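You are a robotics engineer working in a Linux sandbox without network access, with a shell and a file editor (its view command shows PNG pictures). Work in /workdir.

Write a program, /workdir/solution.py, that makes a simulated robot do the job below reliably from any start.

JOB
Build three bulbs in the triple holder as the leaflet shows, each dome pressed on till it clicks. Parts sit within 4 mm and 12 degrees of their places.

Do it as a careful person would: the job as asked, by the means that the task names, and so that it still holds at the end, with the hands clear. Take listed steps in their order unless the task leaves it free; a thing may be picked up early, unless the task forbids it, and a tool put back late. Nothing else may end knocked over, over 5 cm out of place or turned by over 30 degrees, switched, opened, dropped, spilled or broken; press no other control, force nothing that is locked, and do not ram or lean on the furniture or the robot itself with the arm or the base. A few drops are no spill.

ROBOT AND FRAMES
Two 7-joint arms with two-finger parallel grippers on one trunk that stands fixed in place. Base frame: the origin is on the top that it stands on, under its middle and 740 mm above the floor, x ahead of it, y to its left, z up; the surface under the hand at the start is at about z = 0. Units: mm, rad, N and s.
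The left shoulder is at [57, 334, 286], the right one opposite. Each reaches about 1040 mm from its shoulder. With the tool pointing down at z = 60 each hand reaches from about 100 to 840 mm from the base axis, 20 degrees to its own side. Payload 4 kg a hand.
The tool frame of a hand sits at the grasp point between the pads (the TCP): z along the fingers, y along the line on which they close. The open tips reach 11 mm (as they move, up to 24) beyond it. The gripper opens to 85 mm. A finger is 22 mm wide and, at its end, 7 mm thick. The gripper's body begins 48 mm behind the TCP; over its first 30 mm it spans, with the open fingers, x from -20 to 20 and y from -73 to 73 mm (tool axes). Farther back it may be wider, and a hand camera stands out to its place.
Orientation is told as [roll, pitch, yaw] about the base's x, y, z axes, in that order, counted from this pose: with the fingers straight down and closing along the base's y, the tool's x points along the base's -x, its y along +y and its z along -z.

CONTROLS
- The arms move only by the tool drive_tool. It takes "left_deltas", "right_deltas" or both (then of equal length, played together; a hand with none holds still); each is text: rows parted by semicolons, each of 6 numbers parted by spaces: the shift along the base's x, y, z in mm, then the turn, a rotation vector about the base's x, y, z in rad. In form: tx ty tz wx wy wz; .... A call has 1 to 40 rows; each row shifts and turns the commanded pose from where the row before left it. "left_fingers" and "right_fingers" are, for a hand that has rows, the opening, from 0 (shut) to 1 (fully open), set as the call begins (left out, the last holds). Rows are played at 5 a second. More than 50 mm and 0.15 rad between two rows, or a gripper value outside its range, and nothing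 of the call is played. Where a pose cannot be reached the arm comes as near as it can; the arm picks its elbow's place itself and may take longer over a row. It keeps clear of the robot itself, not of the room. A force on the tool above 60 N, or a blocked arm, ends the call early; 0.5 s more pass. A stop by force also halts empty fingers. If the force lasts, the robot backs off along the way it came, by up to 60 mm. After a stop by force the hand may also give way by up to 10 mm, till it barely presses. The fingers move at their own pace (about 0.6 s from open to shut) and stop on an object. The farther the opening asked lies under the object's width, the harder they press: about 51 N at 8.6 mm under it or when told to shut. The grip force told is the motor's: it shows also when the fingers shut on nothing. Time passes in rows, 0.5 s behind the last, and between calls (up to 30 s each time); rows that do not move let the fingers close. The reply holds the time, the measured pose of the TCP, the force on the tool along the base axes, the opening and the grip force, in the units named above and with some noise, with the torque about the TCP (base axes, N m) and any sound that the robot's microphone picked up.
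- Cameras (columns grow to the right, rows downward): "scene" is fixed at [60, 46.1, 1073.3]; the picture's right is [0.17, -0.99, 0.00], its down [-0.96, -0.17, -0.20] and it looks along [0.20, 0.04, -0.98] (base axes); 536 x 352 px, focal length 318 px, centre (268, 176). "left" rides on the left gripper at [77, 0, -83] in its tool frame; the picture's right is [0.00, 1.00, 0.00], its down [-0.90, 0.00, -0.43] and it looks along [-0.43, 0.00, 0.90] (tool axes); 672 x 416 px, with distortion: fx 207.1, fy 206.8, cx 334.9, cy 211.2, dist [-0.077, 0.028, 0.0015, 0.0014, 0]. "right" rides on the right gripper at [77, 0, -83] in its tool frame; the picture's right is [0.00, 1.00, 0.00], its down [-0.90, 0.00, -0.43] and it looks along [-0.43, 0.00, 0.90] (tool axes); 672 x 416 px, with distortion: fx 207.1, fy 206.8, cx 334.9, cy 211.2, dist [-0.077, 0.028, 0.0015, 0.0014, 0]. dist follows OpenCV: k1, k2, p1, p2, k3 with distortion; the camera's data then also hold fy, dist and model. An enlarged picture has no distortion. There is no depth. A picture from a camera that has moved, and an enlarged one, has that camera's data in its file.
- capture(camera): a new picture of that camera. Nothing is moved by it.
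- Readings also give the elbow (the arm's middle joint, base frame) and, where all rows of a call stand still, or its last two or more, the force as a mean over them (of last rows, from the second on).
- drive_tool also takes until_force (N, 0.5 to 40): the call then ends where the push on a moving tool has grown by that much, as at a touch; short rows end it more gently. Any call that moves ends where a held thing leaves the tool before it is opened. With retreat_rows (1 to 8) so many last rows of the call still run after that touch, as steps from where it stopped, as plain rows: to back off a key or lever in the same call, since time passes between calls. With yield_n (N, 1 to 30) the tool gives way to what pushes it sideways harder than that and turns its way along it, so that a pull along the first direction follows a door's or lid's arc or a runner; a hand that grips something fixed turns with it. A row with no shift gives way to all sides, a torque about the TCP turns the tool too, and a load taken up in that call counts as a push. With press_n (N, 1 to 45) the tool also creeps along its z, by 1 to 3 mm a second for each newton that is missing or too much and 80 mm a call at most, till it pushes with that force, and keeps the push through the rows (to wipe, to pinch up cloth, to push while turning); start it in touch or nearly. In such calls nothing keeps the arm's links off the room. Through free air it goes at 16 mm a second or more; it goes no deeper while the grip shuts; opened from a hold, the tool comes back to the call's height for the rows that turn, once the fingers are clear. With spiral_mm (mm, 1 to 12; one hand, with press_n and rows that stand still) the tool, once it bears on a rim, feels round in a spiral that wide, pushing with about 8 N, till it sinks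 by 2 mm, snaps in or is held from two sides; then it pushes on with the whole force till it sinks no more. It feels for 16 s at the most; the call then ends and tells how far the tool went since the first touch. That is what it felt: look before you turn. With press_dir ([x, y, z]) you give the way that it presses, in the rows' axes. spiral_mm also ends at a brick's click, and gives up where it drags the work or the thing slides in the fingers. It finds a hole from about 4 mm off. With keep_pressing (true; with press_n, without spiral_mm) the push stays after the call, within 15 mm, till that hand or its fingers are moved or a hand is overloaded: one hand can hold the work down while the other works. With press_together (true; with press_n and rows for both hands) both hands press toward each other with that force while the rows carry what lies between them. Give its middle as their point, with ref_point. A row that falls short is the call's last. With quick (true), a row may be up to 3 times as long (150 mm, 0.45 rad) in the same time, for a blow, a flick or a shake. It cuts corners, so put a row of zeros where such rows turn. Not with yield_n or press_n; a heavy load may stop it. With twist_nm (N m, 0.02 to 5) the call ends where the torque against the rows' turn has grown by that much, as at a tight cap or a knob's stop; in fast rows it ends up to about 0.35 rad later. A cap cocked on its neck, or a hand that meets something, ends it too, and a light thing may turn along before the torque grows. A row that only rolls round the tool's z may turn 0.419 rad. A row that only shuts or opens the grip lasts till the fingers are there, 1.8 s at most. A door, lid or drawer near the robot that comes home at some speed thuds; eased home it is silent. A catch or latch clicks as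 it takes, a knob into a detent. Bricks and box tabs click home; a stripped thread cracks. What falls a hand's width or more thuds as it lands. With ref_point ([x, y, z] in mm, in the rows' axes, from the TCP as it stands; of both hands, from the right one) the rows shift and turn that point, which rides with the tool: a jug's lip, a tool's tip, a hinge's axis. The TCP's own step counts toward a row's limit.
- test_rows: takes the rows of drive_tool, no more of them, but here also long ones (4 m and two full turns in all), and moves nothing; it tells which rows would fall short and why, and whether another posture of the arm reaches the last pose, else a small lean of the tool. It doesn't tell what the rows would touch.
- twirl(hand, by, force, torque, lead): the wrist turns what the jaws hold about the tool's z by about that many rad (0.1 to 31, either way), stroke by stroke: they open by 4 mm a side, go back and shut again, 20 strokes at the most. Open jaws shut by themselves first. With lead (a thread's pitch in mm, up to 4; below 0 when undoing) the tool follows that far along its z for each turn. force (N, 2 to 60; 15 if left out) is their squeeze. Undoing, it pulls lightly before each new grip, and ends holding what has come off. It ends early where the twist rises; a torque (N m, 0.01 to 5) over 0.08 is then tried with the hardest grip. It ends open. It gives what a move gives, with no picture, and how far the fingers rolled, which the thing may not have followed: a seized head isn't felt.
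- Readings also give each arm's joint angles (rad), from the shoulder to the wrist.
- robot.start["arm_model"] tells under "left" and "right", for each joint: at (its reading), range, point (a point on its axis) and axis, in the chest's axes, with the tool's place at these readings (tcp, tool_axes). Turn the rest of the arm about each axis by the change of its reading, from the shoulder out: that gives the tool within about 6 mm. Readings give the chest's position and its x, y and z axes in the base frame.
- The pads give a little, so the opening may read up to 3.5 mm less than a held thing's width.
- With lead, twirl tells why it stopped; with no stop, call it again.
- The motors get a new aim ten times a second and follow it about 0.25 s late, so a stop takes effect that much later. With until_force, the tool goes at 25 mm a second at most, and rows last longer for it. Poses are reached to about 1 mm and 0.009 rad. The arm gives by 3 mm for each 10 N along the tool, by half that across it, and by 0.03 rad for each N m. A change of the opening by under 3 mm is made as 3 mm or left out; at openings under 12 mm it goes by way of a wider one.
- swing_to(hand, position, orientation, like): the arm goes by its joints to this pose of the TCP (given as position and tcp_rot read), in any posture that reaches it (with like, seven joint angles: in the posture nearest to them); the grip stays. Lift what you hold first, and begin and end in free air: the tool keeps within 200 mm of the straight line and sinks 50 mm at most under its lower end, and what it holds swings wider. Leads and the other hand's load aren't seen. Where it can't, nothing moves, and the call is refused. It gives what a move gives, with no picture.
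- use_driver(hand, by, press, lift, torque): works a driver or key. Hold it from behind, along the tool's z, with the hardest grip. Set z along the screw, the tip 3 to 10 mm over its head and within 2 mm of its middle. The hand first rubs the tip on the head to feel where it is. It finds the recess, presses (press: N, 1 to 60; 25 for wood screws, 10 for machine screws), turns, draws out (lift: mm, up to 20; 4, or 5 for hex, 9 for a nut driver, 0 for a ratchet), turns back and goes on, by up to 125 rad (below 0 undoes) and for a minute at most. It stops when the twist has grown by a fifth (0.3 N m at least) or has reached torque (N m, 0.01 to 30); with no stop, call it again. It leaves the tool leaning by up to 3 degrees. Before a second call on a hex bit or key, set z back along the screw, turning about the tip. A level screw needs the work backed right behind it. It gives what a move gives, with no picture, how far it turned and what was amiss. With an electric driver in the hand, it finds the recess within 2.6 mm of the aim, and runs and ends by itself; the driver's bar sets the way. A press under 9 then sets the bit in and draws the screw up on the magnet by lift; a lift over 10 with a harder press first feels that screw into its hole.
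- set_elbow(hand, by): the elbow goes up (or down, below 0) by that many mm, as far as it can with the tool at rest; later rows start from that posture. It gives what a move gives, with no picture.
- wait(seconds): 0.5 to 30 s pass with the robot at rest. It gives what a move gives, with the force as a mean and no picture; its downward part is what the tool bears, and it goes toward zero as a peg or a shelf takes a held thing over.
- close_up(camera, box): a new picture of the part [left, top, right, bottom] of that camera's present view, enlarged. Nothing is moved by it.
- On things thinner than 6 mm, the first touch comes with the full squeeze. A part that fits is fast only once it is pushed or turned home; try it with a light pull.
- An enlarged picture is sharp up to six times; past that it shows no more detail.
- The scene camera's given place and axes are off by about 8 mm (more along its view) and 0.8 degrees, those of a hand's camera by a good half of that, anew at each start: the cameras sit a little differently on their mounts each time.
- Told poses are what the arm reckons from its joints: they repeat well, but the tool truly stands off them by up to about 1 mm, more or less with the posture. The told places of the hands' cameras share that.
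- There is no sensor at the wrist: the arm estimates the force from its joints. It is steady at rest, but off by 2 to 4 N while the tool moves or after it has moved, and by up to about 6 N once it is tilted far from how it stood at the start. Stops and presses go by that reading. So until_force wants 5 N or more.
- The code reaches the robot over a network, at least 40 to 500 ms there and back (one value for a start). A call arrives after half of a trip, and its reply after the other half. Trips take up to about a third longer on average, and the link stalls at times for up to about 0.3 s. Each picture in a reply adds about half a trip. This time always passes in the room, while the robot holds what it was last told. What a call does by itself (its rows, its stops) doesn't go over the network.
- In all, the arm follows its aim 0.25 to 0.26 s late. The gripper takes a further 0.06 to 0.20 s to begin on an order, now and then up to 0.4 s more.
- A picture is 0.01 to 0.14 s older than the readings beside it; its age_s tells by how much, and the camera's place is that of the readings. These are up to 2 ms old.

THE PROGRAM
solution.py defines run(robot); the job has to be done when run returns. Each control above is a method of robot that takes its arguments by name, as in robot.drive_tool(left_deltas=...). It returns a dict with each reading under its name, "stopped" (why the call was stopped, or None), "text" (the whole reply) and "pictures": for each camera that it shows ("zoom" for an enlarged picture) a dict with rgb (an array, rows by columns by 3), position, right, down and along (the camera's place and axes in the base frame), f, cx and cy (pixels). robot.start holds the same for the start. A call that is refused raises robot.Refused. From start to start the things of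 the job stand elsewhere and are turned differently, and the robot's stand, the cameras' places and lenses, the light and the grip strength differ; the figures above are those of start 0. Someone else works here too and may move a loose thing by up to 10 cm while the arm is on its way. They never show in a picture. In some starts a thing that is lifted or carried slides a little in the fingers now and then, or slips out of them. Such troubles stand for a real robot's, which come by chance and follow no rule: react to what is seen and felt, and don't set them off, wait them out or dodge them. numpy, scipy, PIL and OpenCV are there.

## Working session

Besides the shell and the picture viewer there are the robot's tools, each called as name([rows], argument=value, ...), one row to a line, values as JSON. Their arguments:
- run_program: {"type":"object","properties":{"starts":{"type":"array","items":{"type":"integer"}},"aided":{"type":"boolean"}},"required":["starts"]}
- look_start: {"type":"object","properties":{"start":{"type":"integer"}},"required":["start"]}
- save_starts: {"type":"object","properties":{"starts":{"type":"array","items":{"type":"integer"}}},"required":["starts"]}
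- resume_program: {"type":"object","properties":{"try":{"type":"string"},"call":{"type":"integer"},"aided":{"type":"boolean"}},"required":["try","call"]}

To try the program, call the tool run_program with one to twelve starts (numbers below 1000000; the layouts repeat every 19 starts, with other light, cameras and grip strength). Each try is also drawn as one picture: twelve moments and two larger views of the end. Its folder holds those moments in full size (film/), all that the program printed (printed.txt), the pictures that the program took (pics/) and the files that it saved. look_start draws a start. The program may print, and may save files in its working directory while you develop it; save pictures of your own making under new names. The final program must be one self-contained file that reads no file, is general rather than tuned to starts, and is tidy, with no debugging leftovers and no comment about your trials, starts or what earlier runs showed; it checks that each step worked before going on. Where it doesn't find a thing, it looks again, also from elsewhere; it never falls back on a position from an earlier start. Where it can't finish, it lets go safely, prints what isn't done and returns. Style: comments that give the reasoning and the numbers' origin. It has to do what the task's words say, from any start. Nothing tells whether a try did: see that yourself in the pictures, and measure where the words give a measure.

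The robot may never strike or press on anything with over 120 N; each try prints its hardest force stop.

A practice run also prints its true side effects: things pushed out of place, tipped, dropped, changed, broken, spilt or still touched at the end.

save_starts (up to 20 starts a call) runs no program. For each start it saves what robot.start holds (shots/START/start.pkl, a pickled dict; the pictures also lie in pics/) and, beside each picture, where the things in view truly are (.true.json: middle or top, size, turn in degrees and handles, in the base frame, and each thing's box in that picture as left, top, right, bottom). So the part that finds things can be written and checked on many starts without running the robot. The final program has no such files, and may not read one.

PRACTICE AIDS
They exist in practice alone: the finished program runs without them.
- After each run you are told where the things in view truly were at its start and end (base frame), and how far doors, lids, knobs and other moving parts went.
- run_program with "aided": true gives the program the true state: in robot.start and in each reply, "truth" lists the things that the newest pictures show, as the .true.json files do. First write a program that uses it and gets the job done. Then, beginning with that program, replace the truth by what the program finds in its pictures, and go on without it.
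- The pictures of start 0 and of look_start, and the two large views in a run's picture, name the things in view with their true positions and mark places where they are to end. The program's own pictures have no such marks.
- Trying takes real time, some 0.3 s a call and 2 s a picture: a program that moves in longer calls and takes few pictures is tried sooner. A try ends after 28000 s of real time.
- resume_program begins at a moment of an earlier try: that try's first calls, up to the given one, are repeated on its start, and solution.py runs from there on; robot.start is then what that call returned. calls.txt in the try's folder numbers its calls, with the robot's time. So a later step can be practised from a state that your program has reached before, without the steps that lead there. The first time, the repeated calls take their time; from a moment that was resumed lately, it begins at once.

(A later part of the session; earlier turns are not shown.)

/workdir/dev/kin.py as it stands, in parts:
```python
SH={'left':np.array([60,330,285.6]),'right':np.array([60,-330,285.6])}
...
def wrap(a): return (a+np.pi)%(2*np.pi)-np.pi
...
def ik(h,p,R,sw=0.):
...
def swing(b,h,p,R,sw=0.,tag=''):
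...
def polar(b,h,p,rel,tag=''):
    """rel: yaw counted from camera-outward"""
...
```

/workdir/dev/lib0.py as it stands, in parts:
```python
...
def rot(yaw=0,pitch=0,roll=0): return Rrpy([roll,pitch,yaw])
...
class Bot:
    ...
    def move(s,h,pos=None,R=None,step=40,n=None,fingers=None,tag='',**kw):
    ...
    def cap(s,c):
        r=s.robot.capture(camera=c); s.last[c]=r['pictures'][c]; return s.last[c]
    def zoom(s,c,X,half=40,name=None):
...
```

View /workdir/tmp/a.png

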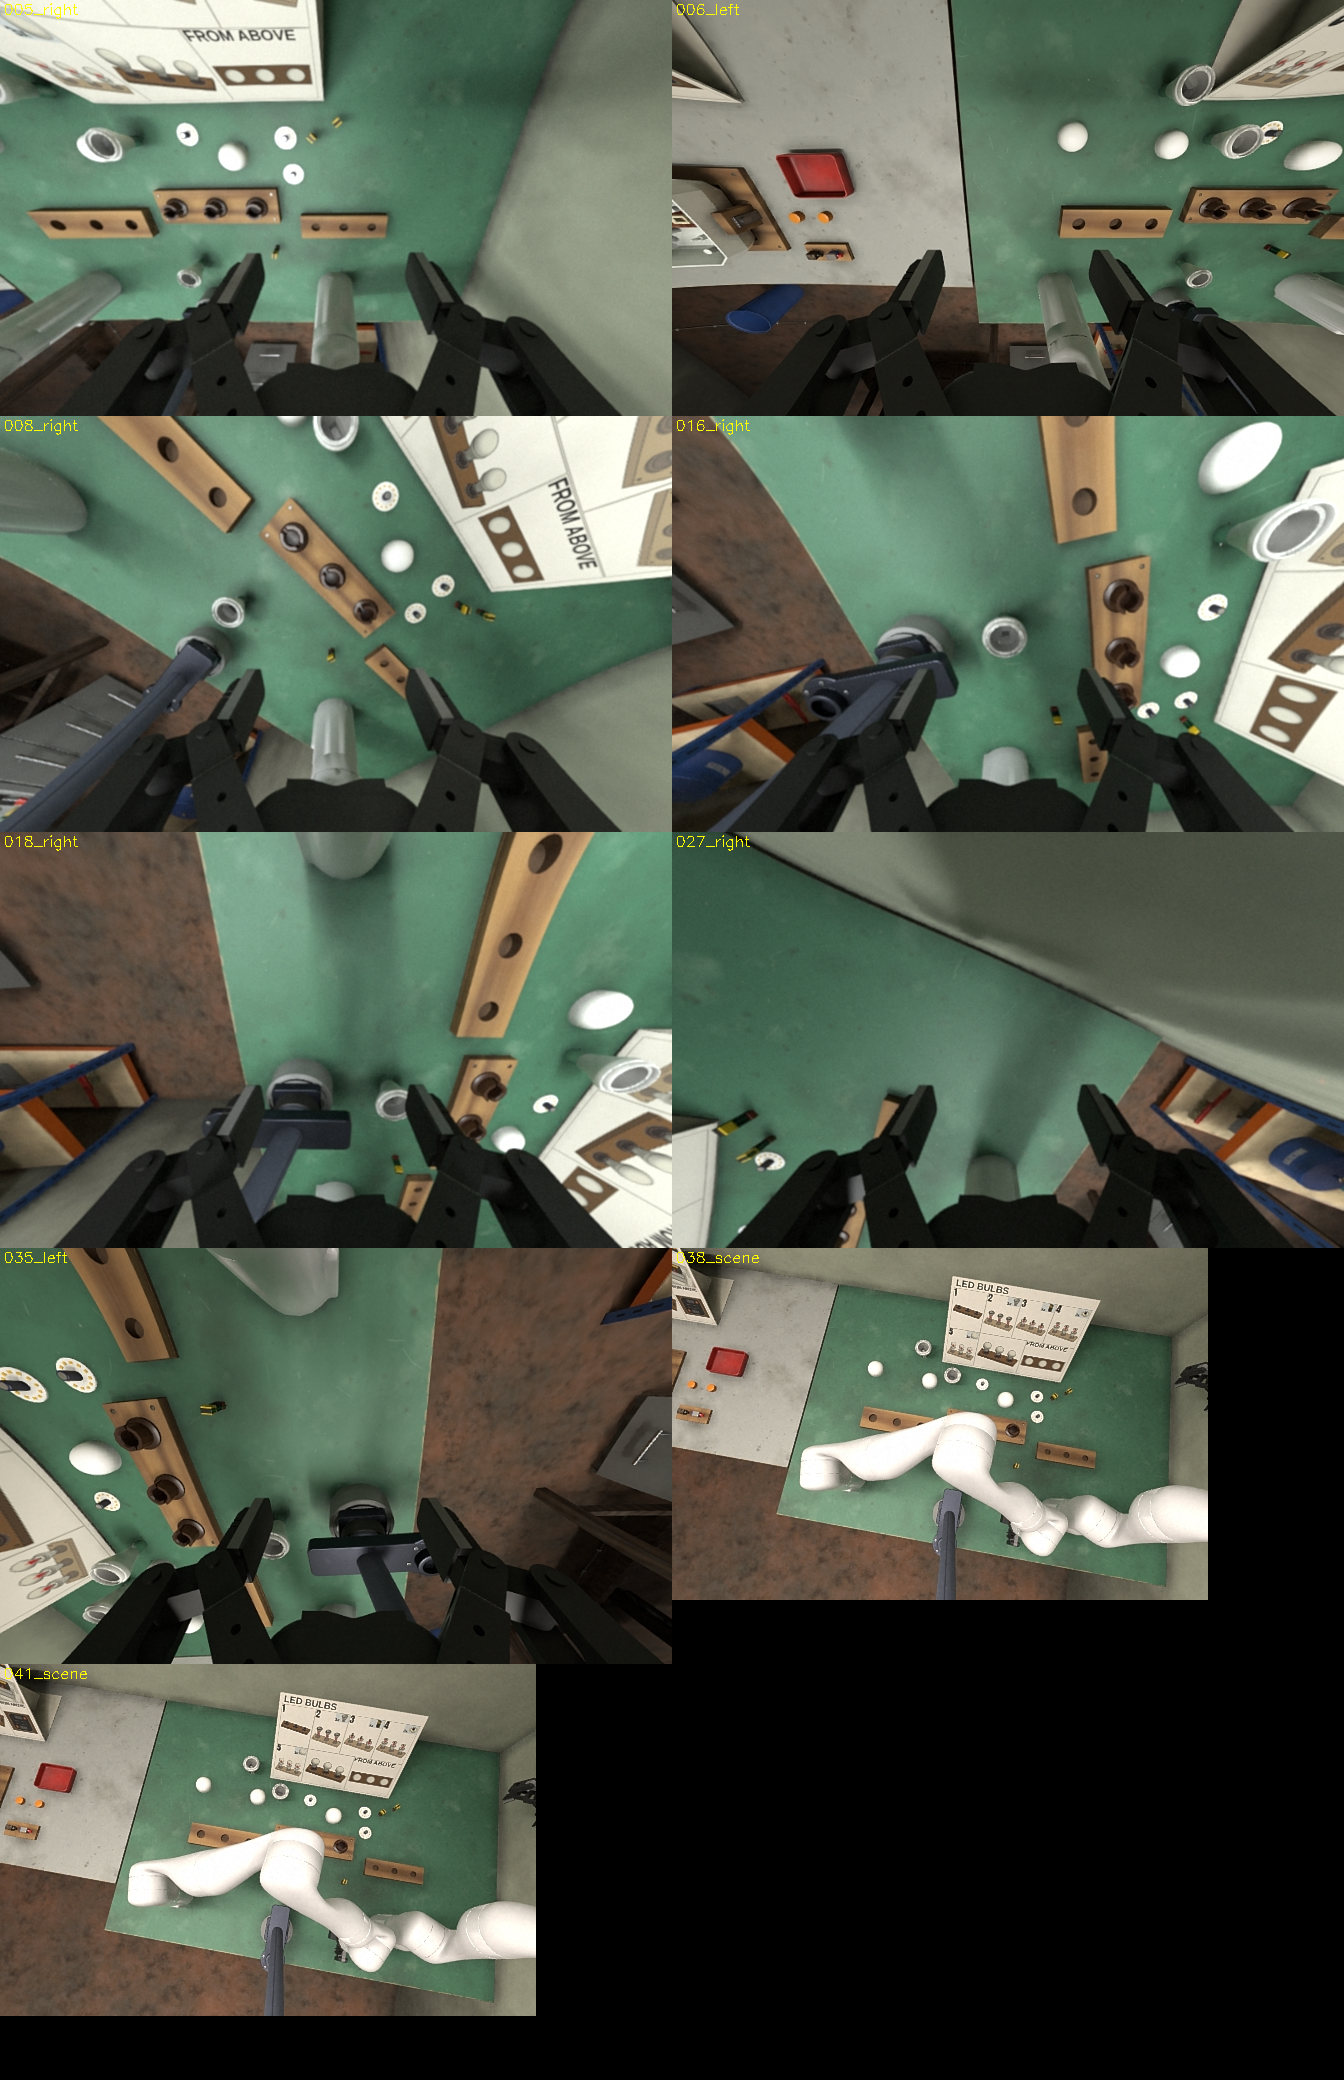

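```bash
cd /workdir
cat >> dev/kin.py <<'E'
CAM=np.array([77.,0,-83])
def view(b,h,X,off,height,yaw,half,name,hover=None):
    """camera at X+off, at that height; half = half extent in mm"""
    R=rot(yaw); C=np.array([X[0]+off[0],X[1]+off[1],height]); p=C-R@CAM
    az=np.arctan2(p[1]-SH[h][1],p[0]-SH[h][0]); rel=wrap(yaw-az-np.pi)
    if hover:
        q=b.cmd[h][0]
        if q[2]<hover: b.move(h,(q[0],q[1],hover))
        polar(b,h,(p[0],p[1],max(hover,p[2])),rel)
    polar(b,h,p,rel)
    b.move(h)
    d=np.linalg.norm(C-X)
    b.zoom(h,X,max(35,half*207/d*1.15),name)
E
cat > dev/e4.py <<'E'
def run(robot):
    b=Bot(robot)
    swing(b,'left',(400,450,330),rot(np.pi))
    swing(b,'right',(400,-330,330),rot(np.pi))
    H=np.array([300,-80,20.])
    for h in ('right','left'):
        k=0
        for yaw,off,ht in ((np.pi,(0,0),260),(np.pi,(80,0),260),(np.pi,(50,60),220),(np.pi,(50,-60),330),(np.pi*.75,(40,-40),280),(np.pi/2,(0,-40),330),(np.pi/4,(-40,-40),300),(0,(-40,0),260),(-np.pi/2,(0,40),330),(-np.pi*.75,(40,40),280)):
            if (h=='right' and yaw==np.pi/4) : continue
            if (h=='left' and yaw==-np.pi/2) : yaw=-2.0
            view(b,h,H,off,ht,yaw,75 if abs(np.sin(yaw))<.3 else 130,f'cal_{h}_{k}'); k+=1
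        if h=='right':
            for yaw,off,ht in ((np.pi,(0,0),190),(np.pi,(77,0),170),(np.pi/2,(0,-77),170)):
                view(b,h,np.array([300,-80,30.]),off,ht,yaw,30,f'sock_{k}'); k+=1
            for yaw,off,ht in ((np.pi,(0,0),150),(np.pi,(70,0),140),(np.pi/2,(0,-70),140)):
                view(b,h,np.array([185,-191,25.]),off,ht,yaw,25,f'drv_{k}',hover=110); k+=1
            for yaw,off,ht in ((np.pi/2,(0,0),150),(np.pi/2,(0,-70),140)):
                view(b,h,np.array([367,-245,8.]),off,ht,yaw,25,f'plate_{k}',hover=110); k+=1
            polar(b,h,(400,-400,300),0)
    h='left'
    for yaw,off,ht in ((np.pi,(0,0),190),(np.pi,(15,0),190),(np.pi,(0,15),190),(np.pi,(0,0),260),(np.pi,(77,0),180),(np.pi,(110,0),180)):
        view(b,h,np.array([138,12,50.]),off,ht,yaw,40,f'hous_{k}',hover=110); k+=1
    for yaw,off,ht in ((np.pi,(0,0),170),(np.pi,(77,0),150),(np.pi,(130,0),140)):
        view(b,h,np.array([439,335,16.]),off,ht,yaw,35,f'dome_{k}',hover=110); k+=1
    polar(b,h,(400,400,300),0)
    for g in (1,0.65,0.3,0.12,0):
        b.move(h,fingers=g); b.cap(h)
E
cat dev/lib0.py dev/kin.py dev/e4.py > solution.py
```

```text
(no output)
```

run_program(starts=[0])

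```text
start 0: the program ran to its end; ended at 171 s after 184 calls; force stops 0; side effects: none; picture: runs/007_start0/film.png
truly, at the start (base frame, mm): bulb housing middle [440.0, 64.0, 35.0], turned 79.0 degrees; lamp driver middle [440.0, -289.0, 19.0], turned -134.0 degrees; diode plate middle [450.0, -43.0, 8.0], turned -94.0 degrees; bulb housing middle [138.0, 12.0, 35.0], turned -98.0 degrees; lamp driver middle [467.0, -334.0, 19.0], turned -51.0 degrees; diode plate middle [367.0, -245.0, 8.0], turned -12.0 degrees; bulb housing middle [521.0, 177.0, 35.0], turned -133.0 degrees; diode plate middle [438.0, -236.0, 8.0], turned 152.0 degrees; bulb dome middle [406.0, -130.0, 16.0], turned 134.0 degrees; bulb dome middle [428.0, 140.0, 16.0], turned -179.0 degrees; bulb dome middle [439.0, 335.0, 16.0], turned 93.0 degrees; leaflet middle [601.0, -101.0, 133.0], turned -91.0 degrees; housing board middle [260.0, 220.0, 11.0], turned -90.0 degrees; driver board block middle [250.0, -350.0, 9.0], turned -90.0 degrees
truly, at the end (base frame, mm): bulb housing middle [440.0, 64.0, 35.0], turned 79.0 degrees; lamp driver middle [440.0, -289.0, 19.0], turned -134.0 degrees; diode plate middle [450.0, -43.0, 8.0], turned -94.0 degrees; bulb housing middle [138.0, 12.0, 35.0], turned -98.0 degrees; lamp driver middle [467.0, -334.0, 19.0], turned -51.0 degrees; diode plate middle [367.0, -245.0, 8.0], turned -12.0 degrees; bulb housing middle [521.0, 177.0, 35.0], turned -133.0 degrees; lamp driver middle [185.0, -191.0, 19.0], turned 170.0 degrees; diode plate middle [438.0, -236.0, 8.0], turned 152.0 degrees; bulb dome middle [406.0, -130.0, 16.0], turned 134.0 degrees; bulb dome middle [428.0, 140.0, 16.0], turned -179.0 degrees;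 bulb dome middle [439.0, 335.0, 16.0], turned 93.0 degrees; driver board block middle [250.0, -350.0, 9.0], turned -90.0 degrees; housing board middle [260.0, 220.0, 11.0], turned -90.0 degrees; leaflet middle [601.0, -101.0, 133.0], turned -91.0 degrees
 [0.002, -0.003, -3.136] F [0.6, 0.0, 1.6] T [0.06, 0.03, -0.05] gap 85.2 0.0 stop None []
   planar [-0.01  0.54  0.    2.06  0.    0.54  0.01] got [-0.227, 0.572, -0.288, 2.046, 0.286, 0.565, -0.267] [278.9, 386.1, 641.0] ["left joints allow a turn about the tool's z of: [4.189, -4.189]"]
 ->[439. 335.  67.] t 157.8 left [439.6, 335.0, 66.1] [0.002, -0.002, -3.138] F [0.5, 0.0, 1.5] T [0.05, 0.02, -0.05] gap 85.2 0.1 stop None []
 ->[439. 335. 110.] t 159.2 left [439.3, 335.0, 109.1] [0.002, 0.0, -3.138] F [-0.5, 0.2, 1.4] T [0.03, -0.06, 0.01] gap 85.2 0.1 stop None []
polar [492. 335. 110.] t 160.2 left [492.6, 334.6, 109.1] [0.001, -0.005, -3.138] F [-0.6, -1.3, -1.3] T [0.2, 0.0, 0.09] gap 85.2 0.1 stop None []
   planar [-0.01  0.54 -0.    1.84  0.    0.76  0.01] got [-0.248, 0.574, -0.339, 1.827, 0.253, 0.787, -0.225] [277.8, 391.0, 640.0] ["left joints allow a turn about the tool's z of: [4.014, -4.014]"]
polar [492. 335.  57.] t 161.2 left [492.2, 334.7, 55.7] [0.001, -0.004, -3.138] F [-0.8, -1.1, 0.2] T [0.28, -0.07, -0.02] gap 85.2 0.0 stop None []
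   planar [-0.01  0.64  0.    1.89 -0.    0.61  0.01] got [-0.213, 0.67, -0.29, 1.876, 0.297, 0.641, -0.262] [312.9, 390.0, 617.0] ["left joints allow a turn about the tool's z of: [4.014, -4.014]"]
 ->[492. 335.  57.] t 162.0 left [492.2, 334.5, 56.5] [0.002, -0.002, -3.138] F [-0.8, -0.9, 0.0] T [0.26, -0.07, -0.02] gap 85.2 0.3 stop None []
polar [400. 400. 300.] t 164.6 left [399.6, 399.4, 299.4] [0.0, 0.002, -2.941] F [-1.4, -0.7, 0.5] T [0.12, -0.22, 0.0] gap 85.2 0.0 stop None []
   planar [-0.2   0.11 -0.    1.76  0.    1.27 -0.  ] got [-0.485, 0.126, -0.318, 1.758, 0.042, 1.264, -0.044] [101.7, 358.9, 704.1] ["left joints allow a turn about the tool's z of: [3.142, -2.967]"]
 ->[400. 400. 300.] t 165.4 left [400.0, 399.4, 299.2] [-0.001, 0.0, -2.941] F [-1.5, -0.7, 0.4] T [0.12, -0.21, 0.02] gap 85.2 0.0 stop None []
 ->[400. 400. 300.] t 166.6 left [400.0, 399.4, 299.1] [-0.001, 0.0, -2.936] F [-1.2, -0.8, 0.6] T [0.15, -0.14, -0.03] gap 55.2 0.0 stop None []
 ->[400. 400. 300.] t 167.8 left [400.0, 399.4, 299.0] [-0.001, 0.0, -2.936] F [-1.2, -0.7, 0.6] T [0.15, -0.15, -0.01] gap 25.2 0.0 stop None []
 ->[400. 400. 300.] t 169.2 left [400.0, 399.4, 299.0] [-0.001, 0.0, -2.936] F [-1.1, -0.6, 0.5] T [0.14, -0.13, -0.01] gap 10.4 0.2 stop None []
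 ->[400. 400. 300.] t 170.4 left [400.0, 399.4, 298.9] [-0.001, 0.0, -2.936] F [-1.2, -0.7, 0.5] T [0.13, -0.16, -0.03] gap 0.0 37.3 stop None []
```

```bash
cd /workdir; P=runs/007_start0; grep -c "out of reach" $P/printed.txt; ls $P/*.png | tr '\n' ' '; cat > tmp/mont.py <<'E'
import sys,cv2,numpy as np,os
out=sys.argv[1]; cols=int(sys.argv[2]); fs=sys.argv[3:]
sc=float(os.environ.get('SC',1))
ims=[cv2.resize(cv2.imread(f),None,fx=sc,fy=sc,interpolation=cv2.INTER_AREA) for f in fs]
H=max(i.shape[0] for i in ims); W=max(i.shape[1] for i in ims)
rows=(len(ims)+cols-1)//cols
M=np.zeros((rows*H,cols*W,3),np.uint8)
for k,(f,i) in enumerate(zip(fs,ims)):
    i=i.copy(); cv2.putText(i,f.split('/')[-1][:-4],(3,14),0,0.5,(0,255,255),1)
    M[k//cols*H:k//cols*H+i.shape[0],k%cols*W:k%cols*W+i.shape[1]]=i
cv2.imwrite(out,M)
E
SC=0.6 python3 tmp/mont.py tmp/a.png 3 $P/cal_right_*.png
```

```text
5
runs/007_start0/cal_left_0.png runs/007_start0/cal_left_1.png runs/007_start0/cal_left_2.png runs/007_start0/cal_left_3.png runs/007_start0/cal_left_4.png runs/007_start0/cal_left_5.png runs/007_start0/cal_left_6.png runs/007_start0/cal_left_7.png runs/007_start0/cal_left_8.png runs/007_start0/cal_left_9.png runs/007_start0/cal_right_0.png runs/007_start0/cal_right_1.png runs/007_start0/cal_right_2.png runs/007_start0/cal_right_3.png runs/007_start0/cal_right_4.png runs/007_start0/cal_right_5.png runs/007_start0/cal_right_6.png runs/007_start0/cal_right_7.png runs/007_start0/cal_right_8.png runs/007_start0/dome_16.png runs/007_start0/dome_17.png runs/007_start0/dome_18.png runs/007_start0/drv_12.png runs/007_start0/drv_13.png runs/007_start0/drv_14.png runs/007_start0/film.png runs/007_start0/hous_10.png runs/007_start0/hous_11.png runs/007_start0/hous_12.png runs/007_start0/hous_13.png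 runs/007_start0/hous_14.png runs/007_start0/hous_15.png runs/007_start0/plate_15.png runs/007_start0/plate_16.png runs/007_start0/sock_10.png runs/007_start0/sock_11.png runs/007_start0/sock_9.png 
```

View /workdir/tmp/a.png

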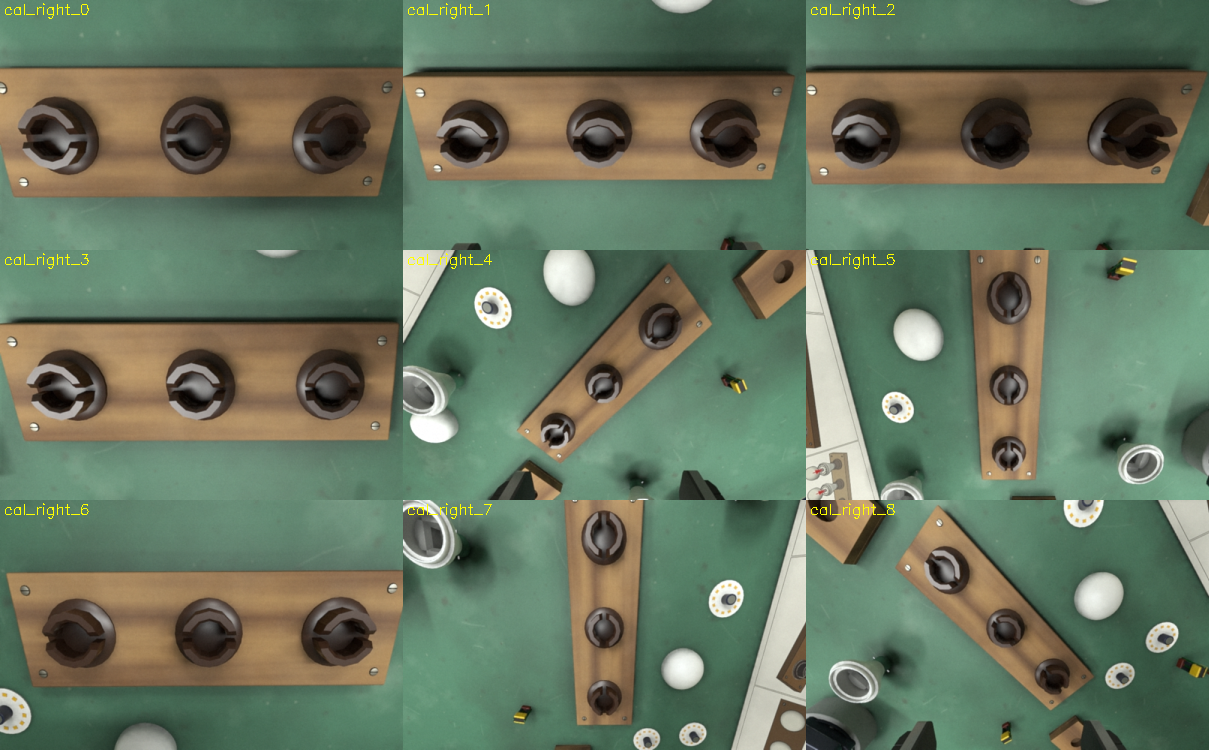

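```bash
cd /workdir; cat > dev/v0.py <<'E'
import numpy as np, cv2, pickle
from scipy.spatial.transform import Rotation as Rot
from scipy.optimize import least_squares
from scipy.ndimage import map_coordinates, gaussian_filter1d
np.set_printoptions(precision=2,suppress=True,linewidth=170)
def rv(v): return cv2.Rodrigues(np.asarray(v,float))[0]
def Rz(a): return rv([0,0,a])
class View:
    def __init__(s,p,fix=None):
        s.p=p; s.rgb=p['rgb'].astype(np.float32); s.set(np.zeros(6) if fix is None else fix)
    def set(s,fix):
        A=np.array([s.p['right'],s.p['down'],s.p['along']]); s.R=rv(fix[3:])@A; s.c=np.array(s.p['position'])+fix[:3]@A
    def px(s,X):
        Y=(np.asarray(X,float)-s.c)@s.R.T; x=Y[...,0]/Y[...,2]; y=Y[...,1]/Y[...,2]; p=s.p
        if 'dist' in p:
            k1,k2,p1,p2,k3=p['dist']; r2=x*x+y*y; g=1+k1*r2+k2*r2*r2
            x,y=x*g+2*p1*x*y+p2*(r2+2*x*x), y*g+p1*(r2+2*y*y)+2*p2*x*y
        return np.stack([p['f']*x+p['cx']-.5,p.get('fy',p['f'])*y+p['cy']-.5],-1)
    def ray(s,uv):
        p=s.p; uv=np.atleast_2d(uv).astype(float)
        K=np.array([[p['f'],0,p['cx']-.5],[0,p.get('fy',p['f']),p['cy']-.5],[0,0,1]])
        n=cv2.undistortPoints(uv[:,None],K,np.array(p.get('dist',np.zeros(5))))[:,0]
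        return np.c_[n,np.ones(len(n))]@s.R
    def at(s,uv,z):
        d=s.ray(uv); return s.c+d*((z-s.c[2])/d[:,2:3])
def ring(r,z,n=48,ph=0):
    a=ph+np.arange(n)*2*np.pi/n; return np.c_[r*np.cos(a),r*np.sin(a),np.full(n,z)]
def rect(a,b,z): return np.array([[a,b,z],[-a,b,z],[-a,-b,z],[a,-b,z]],float)
def hull_samples(uv,step=4):
    """indices i,j, weight t, normals"""
    idx=cv2.convexHull(uv.astype(np.float32),returnPoints=False)[:,0]; c=uv[idx].mean(0)
    I,J,T,N=[],[],[],[]
    for i,j in zip(idx,np.roll(idx,-1)):
        d=uv[j]-uv[i]; L=np.hypot(*d)
        if L<1e-6: continue
        n=np.array([d[1],-d[0]])/L; n*=np.sign(n@(uv[i]-c)); k=max(1,int(L/step))
        for t in (np.arange(k)+.5)/k: I.append(i);J.append(j);T.append(t);N.append(n)
    return np.array(I),np.array(J),np.array(T)[:,None],np.array(N),uv[idx]
def edges(F,uv,N,reach,sign=-1):
    s=np.arange(-reach-2,reach+2.01,.5); P=uv[:,None]+s[None,:,None]*N[:,None]
    pr=map_coordinates(F,[P[...,1],P[...,0]],order=1,cval=np.nan)
    ok=np.isfinite(pr).all(1); pr=np.nan_to_num(pr)
    g=gaussian_filter1d(pr,2,axis=1,order=1,mode='nearest')*2
    g=np.abs(g) if sign==0 else sign*g
    k=g[:,4:-4].argmax(1)+4; r=np.arange(len(k)); a,b,c=g[r,k-1],g[r,k],g[r,k+1]
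    d=s[k]+.5*np.clip(.5*(a-c)/np.minimum(a-2*b+c,-1e-6),-1,1)
    return uv+d[:,None]*N, np.where(ok&(b>=a)&(b>=c),b,0)
def draw(v,polys,name=None,sc=1,pts=None):
    im=cv2.resize(v.p['rgb'],None,fx=sc,fy=sc,interpolation=cv2.INTER_CUBIC)[...,::-1].copy()
    for P in polys: cv2.polylines(im,[np.round(((v.px(P)+.5)*sc-.5)*16).astype(np.int32)],True,(255,0,255),1,cv2.LINE_AA,4)
    if pts is not None:
        for p in pts: cv2.circle(im,tuple(np.round((p+.5)*sc-.5).astype(int)),1,(0,255,255),-1)
    if name: cv2.imwrite(name,im)
    return im
E
cat > tmp/cal.py <<'E'
import sys,glob; sys.path.insert(0,'/workdir/dev')
from v0 import *
def shape(s):
    a,b,h,pitch,rf,hf,rc,hc=s
    prim=[rect(a,b,h)]
    for k in(-1,0,1):
        o=[k*pitch,0,0]
        prim.append(np.r_[ring(rf,h,24),ring(rf,hf,24)]+o); prim.append(np.r_[ring(rc,hf,12),ring(rc,hc,12)]+o)
    return prim
out={}
for hand in('right','left'):
    V=[View(pickle.load(open(f,'rb'))[1]) for f in sorted(glob.glob(f'runs/007_start0/cal_{hand}_*.pkl'))]
    x=np.r_[np.zeros(6),300,-80,np.pi/2,120,35,12,80,22,14,18,38.]
    def world(x): return [P@Rz(x[8]).T+[x[6],x[7],0] for P in shape(x[9:])]
    for reach in (10,8,5,3,2,2):
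        obs=[];W=world(x)
        for v in V:
            v.set(x[:6]); mm=v.p['f']/np.linalg.norm(v.c-[300,-80,12])
            F=v.rgb[...,0]-.6*v.rgb[...,1]
            hs=[hull_samples(v.px(P)) for P in W]
            for k,(I,J,T,N,H) in enumerate(hs):
                uv=v.px(W[k][I]*(1-T)+W[k][J]*T)
                keep=np.ones(len(uv),bool)
                for m in range(1,7):
                    if m!=k: keep&=np.array([cv2.pointPolygonTest(hs[m][4].astype(np.float32),tuple(map(float,p)),True)<-1 for p in uv])
                if k: keep&=np.array([cv2.pointPolygonTest(hs[0][4].astype(np.float32),tuple(map(float,p)),True)>3 for p in uv])
                if k in(2,4,6):
                    L=shape(x[9:])[k]; L=L[I]*(1-T)+L[J]*T; keep&=np.abs(L[:,1])>7
                e,g=edges(F,uv,N,max(2,reach*mm*.7),1 if k else -1); keep&=g>4
                obs.append((v,k,I[keep],J[keep],T[keep],N[keep],e[keep],mm))
        def res(x,split=False):
            W=world(x); r=[]
            for v in V: v.set(x[:6])
            for v,k,I,J,T,N,e,mm in obs: r.append(((v.px(W[k][I]*(1-T)+W[k][J]*T)-e)*N).sum(1)/mm)
            return r if split else np.r_[np.concatenate(r),(x[11]-12)*30]
        x=least_squares(res,x,loss='cauchy',f_scale=max(.3,reach/8),x_scale='jac',max_nfev=15).x
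    r=res(x,True); print(hand,x[:3],np.degrees(x[3:6]),x[6:8],np.degrees(x[8]),x[9:],'mad',np.median(np.abs(np.concatenate(r))))
    out[hand]=x[:6]
    # per-view residual shift
    for v in V:
        def rs(d):
            W=world(x); return np.concatenate([((v.px(W[k][I]*(1-T)+W[k][J]*T+d)-e)*N).sum(1)/mm for vv,k,I,J,T,N,e,mm in obs if vv is v])
        o=least_squares(rs,np.zeros(3),loss='cauchy',f_scale=.2); print('   ',o.x,np.median(np.abs(o.fun)).round(3))
    draw(V[1],[P[:len(P)//2] for P in W[1:]]+[P[len(P)//2:] for P in W[1:]]+[W[0]],f'tmp/{hand}.png',2)
pickle.dump(out,open('tmp/fix0.pkl','wb'))
E
time python3 tmp/cal.py
```

```text
right [-0.17 -5.32  1.77] [ 0.18 -0.1  -0.22] [299.07 -75.36] 90.01638635724831 [120.87  39.71  12.    89.99  23.9   15.62  23.87  16.25] mad 0.0774843833964949
    [-0.02 -0.14 -0.1 ] 0.052
    [-0.07  0.04 -0.09] 0.054
    [-0.   -0.05 -0.22] 0.065
    [-0.04  0.18 -0.11] 0.062
    [ 0.18 -0.06  0.28] 0.074
    [-0.05 -0.05 -0.03] 0.066
    [-0.02  0.03  0.17] 0.059
    [ 0.01 -0.04  0.11] 0.055
    [0.1  0.08 0.73] 0.093
left [-5.5  -2.64  4.13] [ 0.03  0.31 -0.14] [299.84 -75.6 ] 90.00515472660983 [121.06  39.7   12.    90.02  23.93  16.16  23.4   17.13] mad 0.08332351534846723
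    [-0.03 -0.02 -0.03] 0.054
    [-0.03  0.08 -0.04] 0.06
    [0.11 0.   0.25] 0.066
    [0.07 0.1  0.04] 0.096
    [-0.07 -0.06  0.49] 0.091
    [ 0.02 -0.02 -0.56] 0.06
    [-0.03  0.13 -0.29] 0.058
    [-0.   -0.05  0.16] 0.059
    [-0.09 -0.08 -0.12] 0.059
    [ 0.12 -0.09  0.36] 0.061
real	0m6.386s
user	0m9.603s
sys	0m0.228s
```

View /workdir/tmp/left.png

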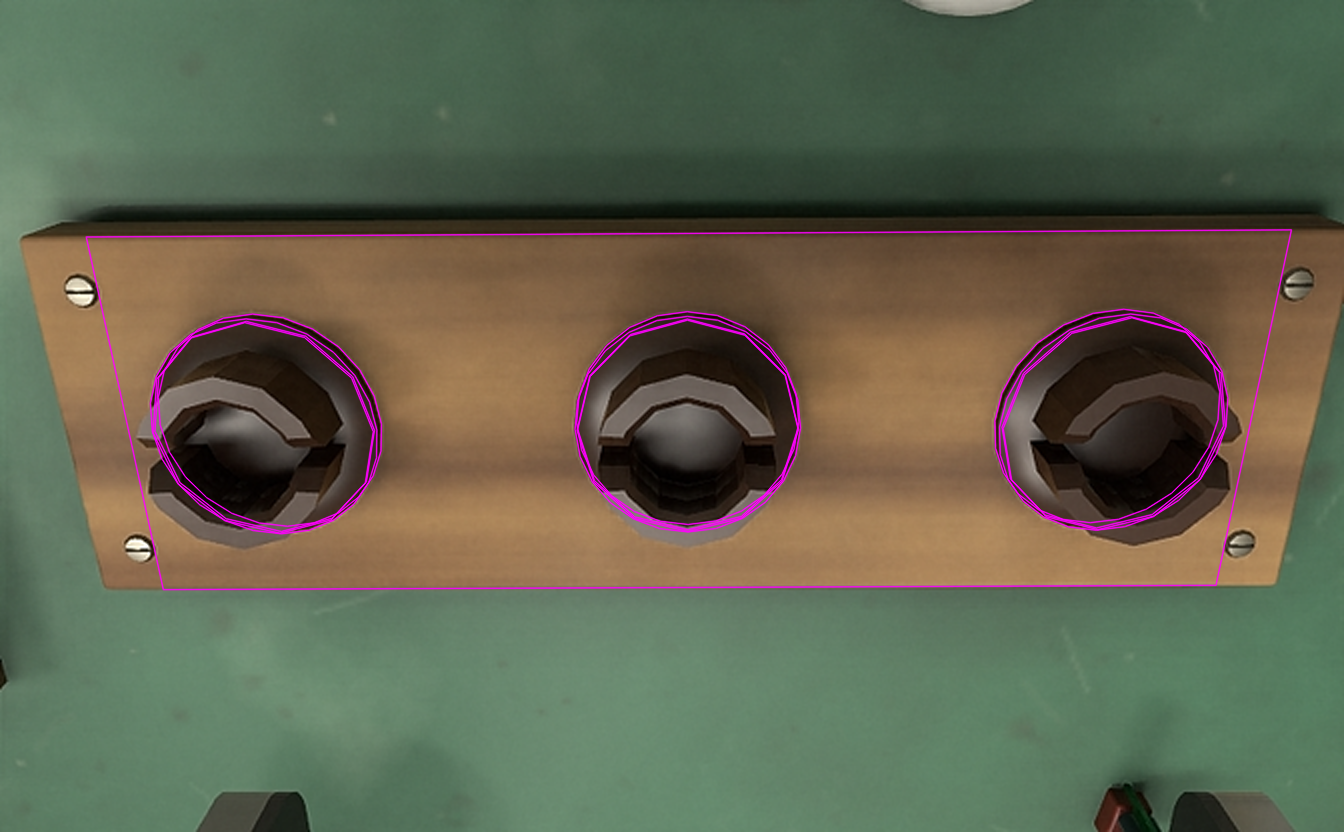

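```bash
cd /workdir; sed -i 's/300,-80,np.pi\/2,120,35,12,80,22,14,18,38\./299.5,-75.5,np.pi\/2,135,40,12,90,24,16,18.5,38./; s/x=np.r_\[np.zeros(6),/x=np.r_[pickle.load(open("tmp\/fix0.pkl","rb"))[hand],/; s/for reach in (10,8,5,3,2,2)/for reach in (3,3,2,2,1,1)/' tmp/cal.py; python3 tmp/cal.py | grep -v '^  '; cat > tmp/rectv.py <<'E'
import sys; sys.path.insert(0,'/workdir/dev')
from v0 import *
FIX=pickle.load(open('tmp/fix0.pkl','rb'))
def load(n,h): return View(pickle.load(open(f'runs/007_start0/{n}.pkl','rb'))[1],FIX[h])
def rectify(v,o,ax,ay,xr,yr,s=8):
    gx,gy=np.meshgrid(np.arange(xr[0]*s,xr[1]*s)/s,np.arange(yr[1]*s,yr[0]*s,-1)/s)
    uv=v.px(np.array(o)+gx[...,None]*np.array(ax)+gy[...,None]*np.array(ay)).astype(np.float32)
    im=cv2.remap(v.p['rgb'],uv[...,0],uv[...,1],cv2.INTER_CUBIC)[...,::-1].copy()
    for x in range(int(np.ceil(xr[0]/5))*5,xr[1],5):
        for y in range(int(np.ceil(yr[0]/5))*5,yr[1],5):
            cv2.circle(im,(int((x-xr[0])*s),int((yr[1]-y)*s)),1,(0,0,255) if x%10==0 and y%10==0 else (255,128,0),-1)
            if x%10==0 and y==int(np.ceil(yr[0]/5))*5+5: cv2.putText(im,str(x),(int((x-xr[0])*s)-8,im.shape[0]-3),0,.4,(0,255,255))
            if y%10==0 and x==0: cv2.putText(im,str(y),(2,int((yr[1]-y)*s)+4),0,.4,(0,255,255))
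    return im
E
P=runs/007_start0; SC=0.66 python3 tmp/mont.py tmp/a.png 3 $P/hous_1[0345].png $P/dome_1[678].png $P/drv_1[34].png $P/plate_16.png $P/sock_1*.png
```

```text
right [-0.22 -5.35  1.7 ] [ 0.2  -0.11 -0.23] [299.07 -75.37] 90.01464590415253 [134.62  39.72  12.    90.    23.91  15.64  17.98  37.42] mad 0.08191971841271048
left [-5.25 -2.54  4.22] [-0.    0.36 -0.13] [299.84 -75.63] 89.992058672365 [134.65  39.68  12.    90.01  23.94  16.03  17.99  37.78] mad 0.083046601973705
```

View /workdir/tmp/a.png

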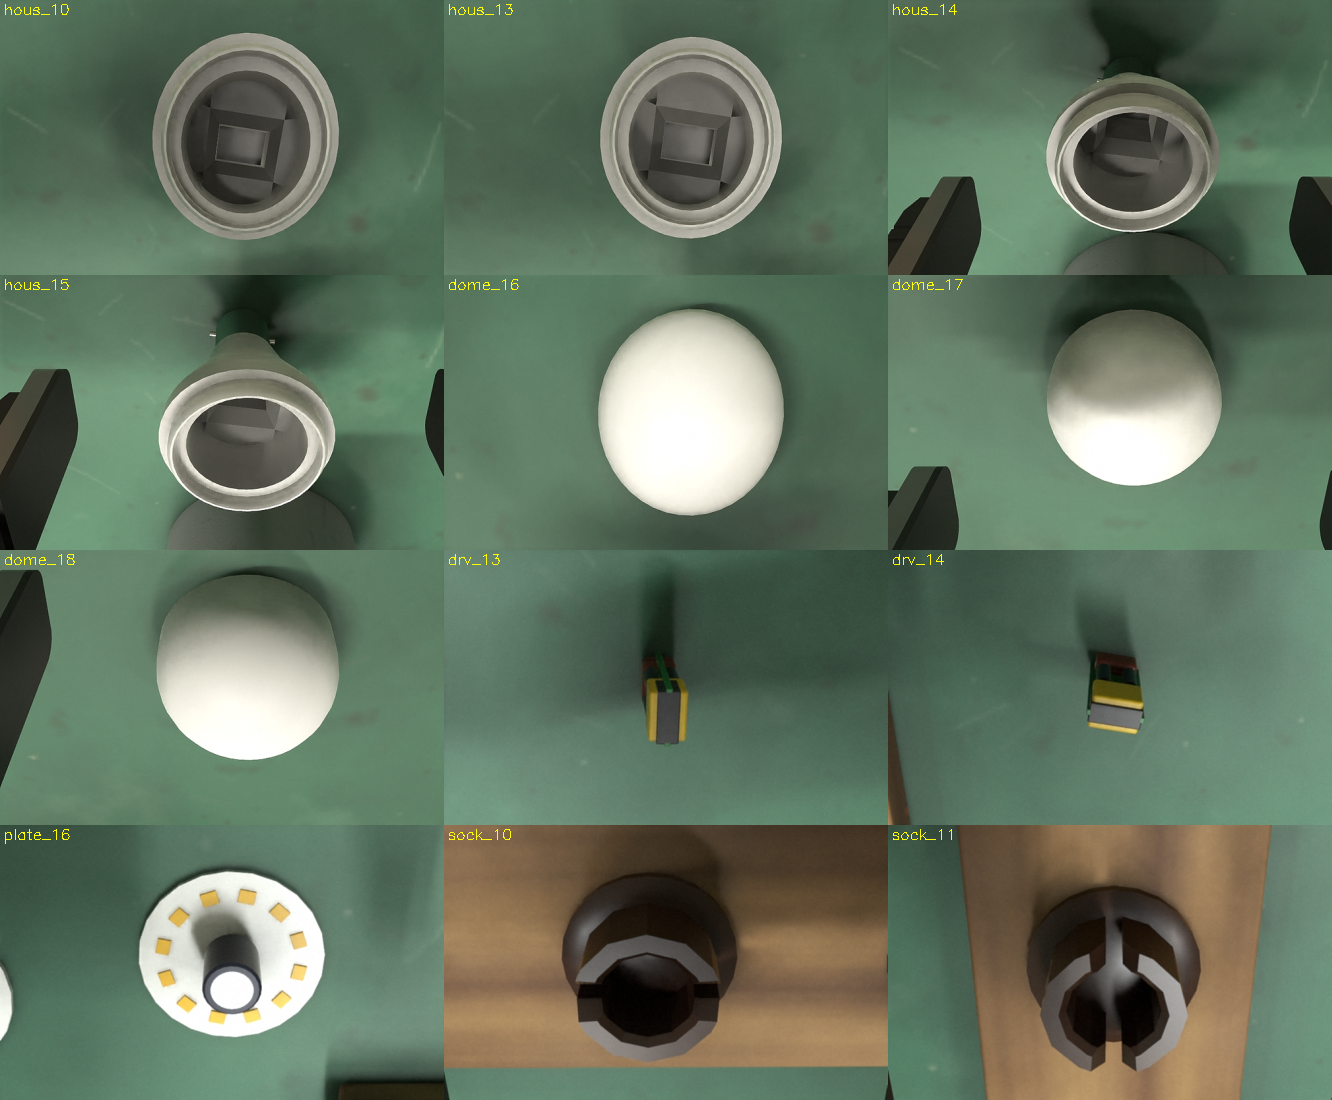

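```bash
cd /workdir; cat > tmp/meas.py <<'E'
exec(open('tmp/rectv.py').read())
v=View(pickle.load(open('runs/004_start0/h_side1.pkl','rb'))[1],FIX['left'])
d=np.array([521,177,0])-v.c; d[2]=0; d/=np.linalg.norm(d); print(v.c)
a=rectify(v,(521,177,0),(d[1],-d[0],0),(0,0,1),(-35,35),(-10,85),7)
v=load('hous_13','left'); R=Rz(np.radians(-98))
b=rectify(v,(138,12,67),R[:,0],R[:,1],(-30,30),(-30,30),11)
v=load('plate_15','right')
c=rectify(v,(367,-245,2),(1,0,0),(0,1,0),(-25,25),(-25,25),9)
v=load('drv_12','right'); R=Rz(np.radians(170))
e=rectify(v,(185,-191,38),R[:,0],R[:,1],(-15,15),(-10,10),16)
v=load('drv_14','right')
f=rectify(v,np.array([185,-191,0])+5*R[:,1],R[:,0],(0,0,1),(-15,15),(-5,45),9)
M=np.zeros((1130,1400,3),np.uint8)
for im,(y,x) in ((a,(0,0)),(b,(0,500)),(c,(670,0)),(e,(670,460)),(f,(670,960))): M[y:y+im.shape[0],x:x+im.shape[1]]=im
cv2.imwrite('tmp/a.png',M)
E
python3 tmp/meas.py
```

```text
[380.67 209.65 108.43]
```

View /workdir/tmp/a.png

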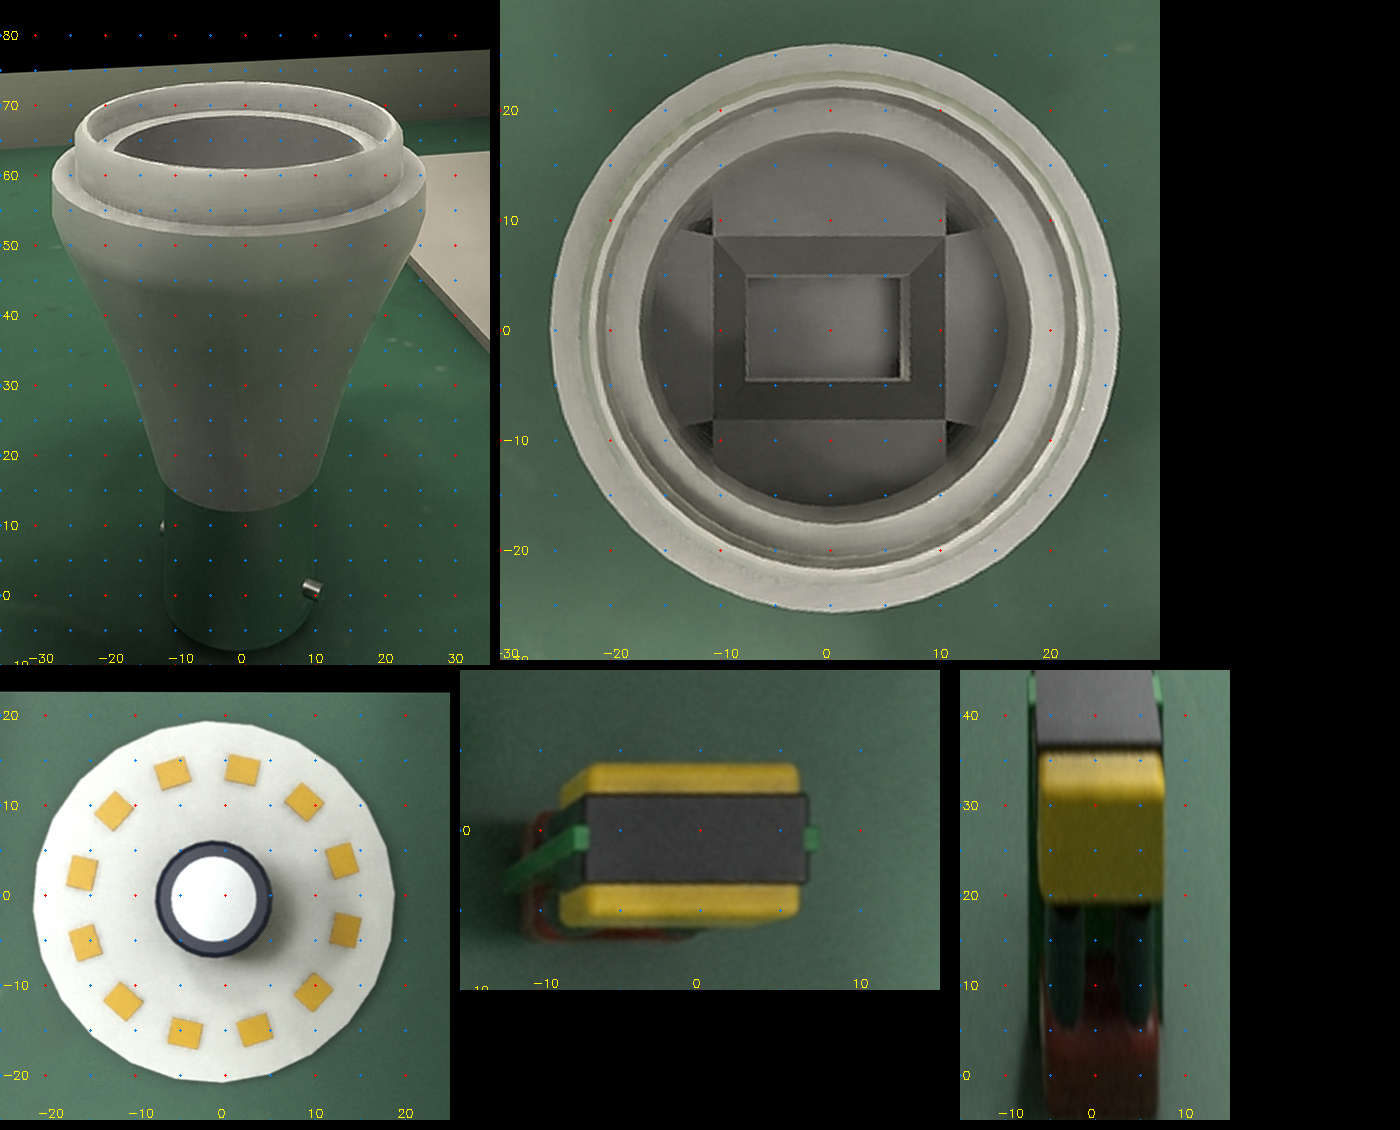

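```bash
cd /workdir; cat > tmp/meas2.py <<'E'
exec(open('tmp/rectv.py').read())
def orth(v,o,z,half=90,s=2):
    g=np.arange(-half*s,half*s)/s; gx,gy=np.meshgrid(g,g)
    uv=v.px(np.stack([o[0]+gx,o[1]+gy,0*gx+z],-1)).astype(np.float32)
    im=cv2.remap(v.rgb,uv[...,0],uv[...,1],cv2.INTER_LINEAR,borderValue=(0,0,0))
    m=(im[...,1]>1.15*im[...,0])&(im[...,1]>40); m=cv2.erode(m.astype(np.uint8),np.ones((21,21),np.uint8))>0
    r=np.log(im[...,0]+5); return (cv2.GaussianBlur(r,(0,0),1.2)-cv2.GaussianBlur(r,(0,0),4)),m
for h,a,b,o in (('left','hous_10','hous_15',(138,12)),('left','dome_16','dome_18',(439,335)),('left','dome_16','dome_17',(439,335)),('right','drv_12','drv_13',(185,-191)),('right','plate_15','plate_16',(367,-245)),('right','cal_right_0','cal_right_1',(300,-75)),('left','cal_left_0','cal_left_1',(300,-75))):
    A,B=load(a,h),load(b,h); zs=np.arange(-6,4,.25); sc=[]
    for z in zs:
        p,m=orth(A,o,z);q,n=orth(B,o,z); m&=n; sc.append(np.corrcoef(p[m],q[m])[0,1])
    print(a,b,'table z',zs[np.argmax(sc)],max(sc))
E
python3 tmp/meas2.py
```

```text
hous_10 hous_15 table z -5.75 0.6523805639694773
dome_16 dome_18 table z -4.25 0.4640652956085861
dome_16 dome_17 table z -4.5 0.19727980223402924
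drv_12 drv_13 table z -5.75 0.21478953837099146
plate_15 plate_16 table z -6.0 0.260341115780969
cal_right_0 cal_right_1 table z -5.25 0.48070900148077955
cal_left_0 cal_left_1 table z -5.75 0.6609447910283117
```

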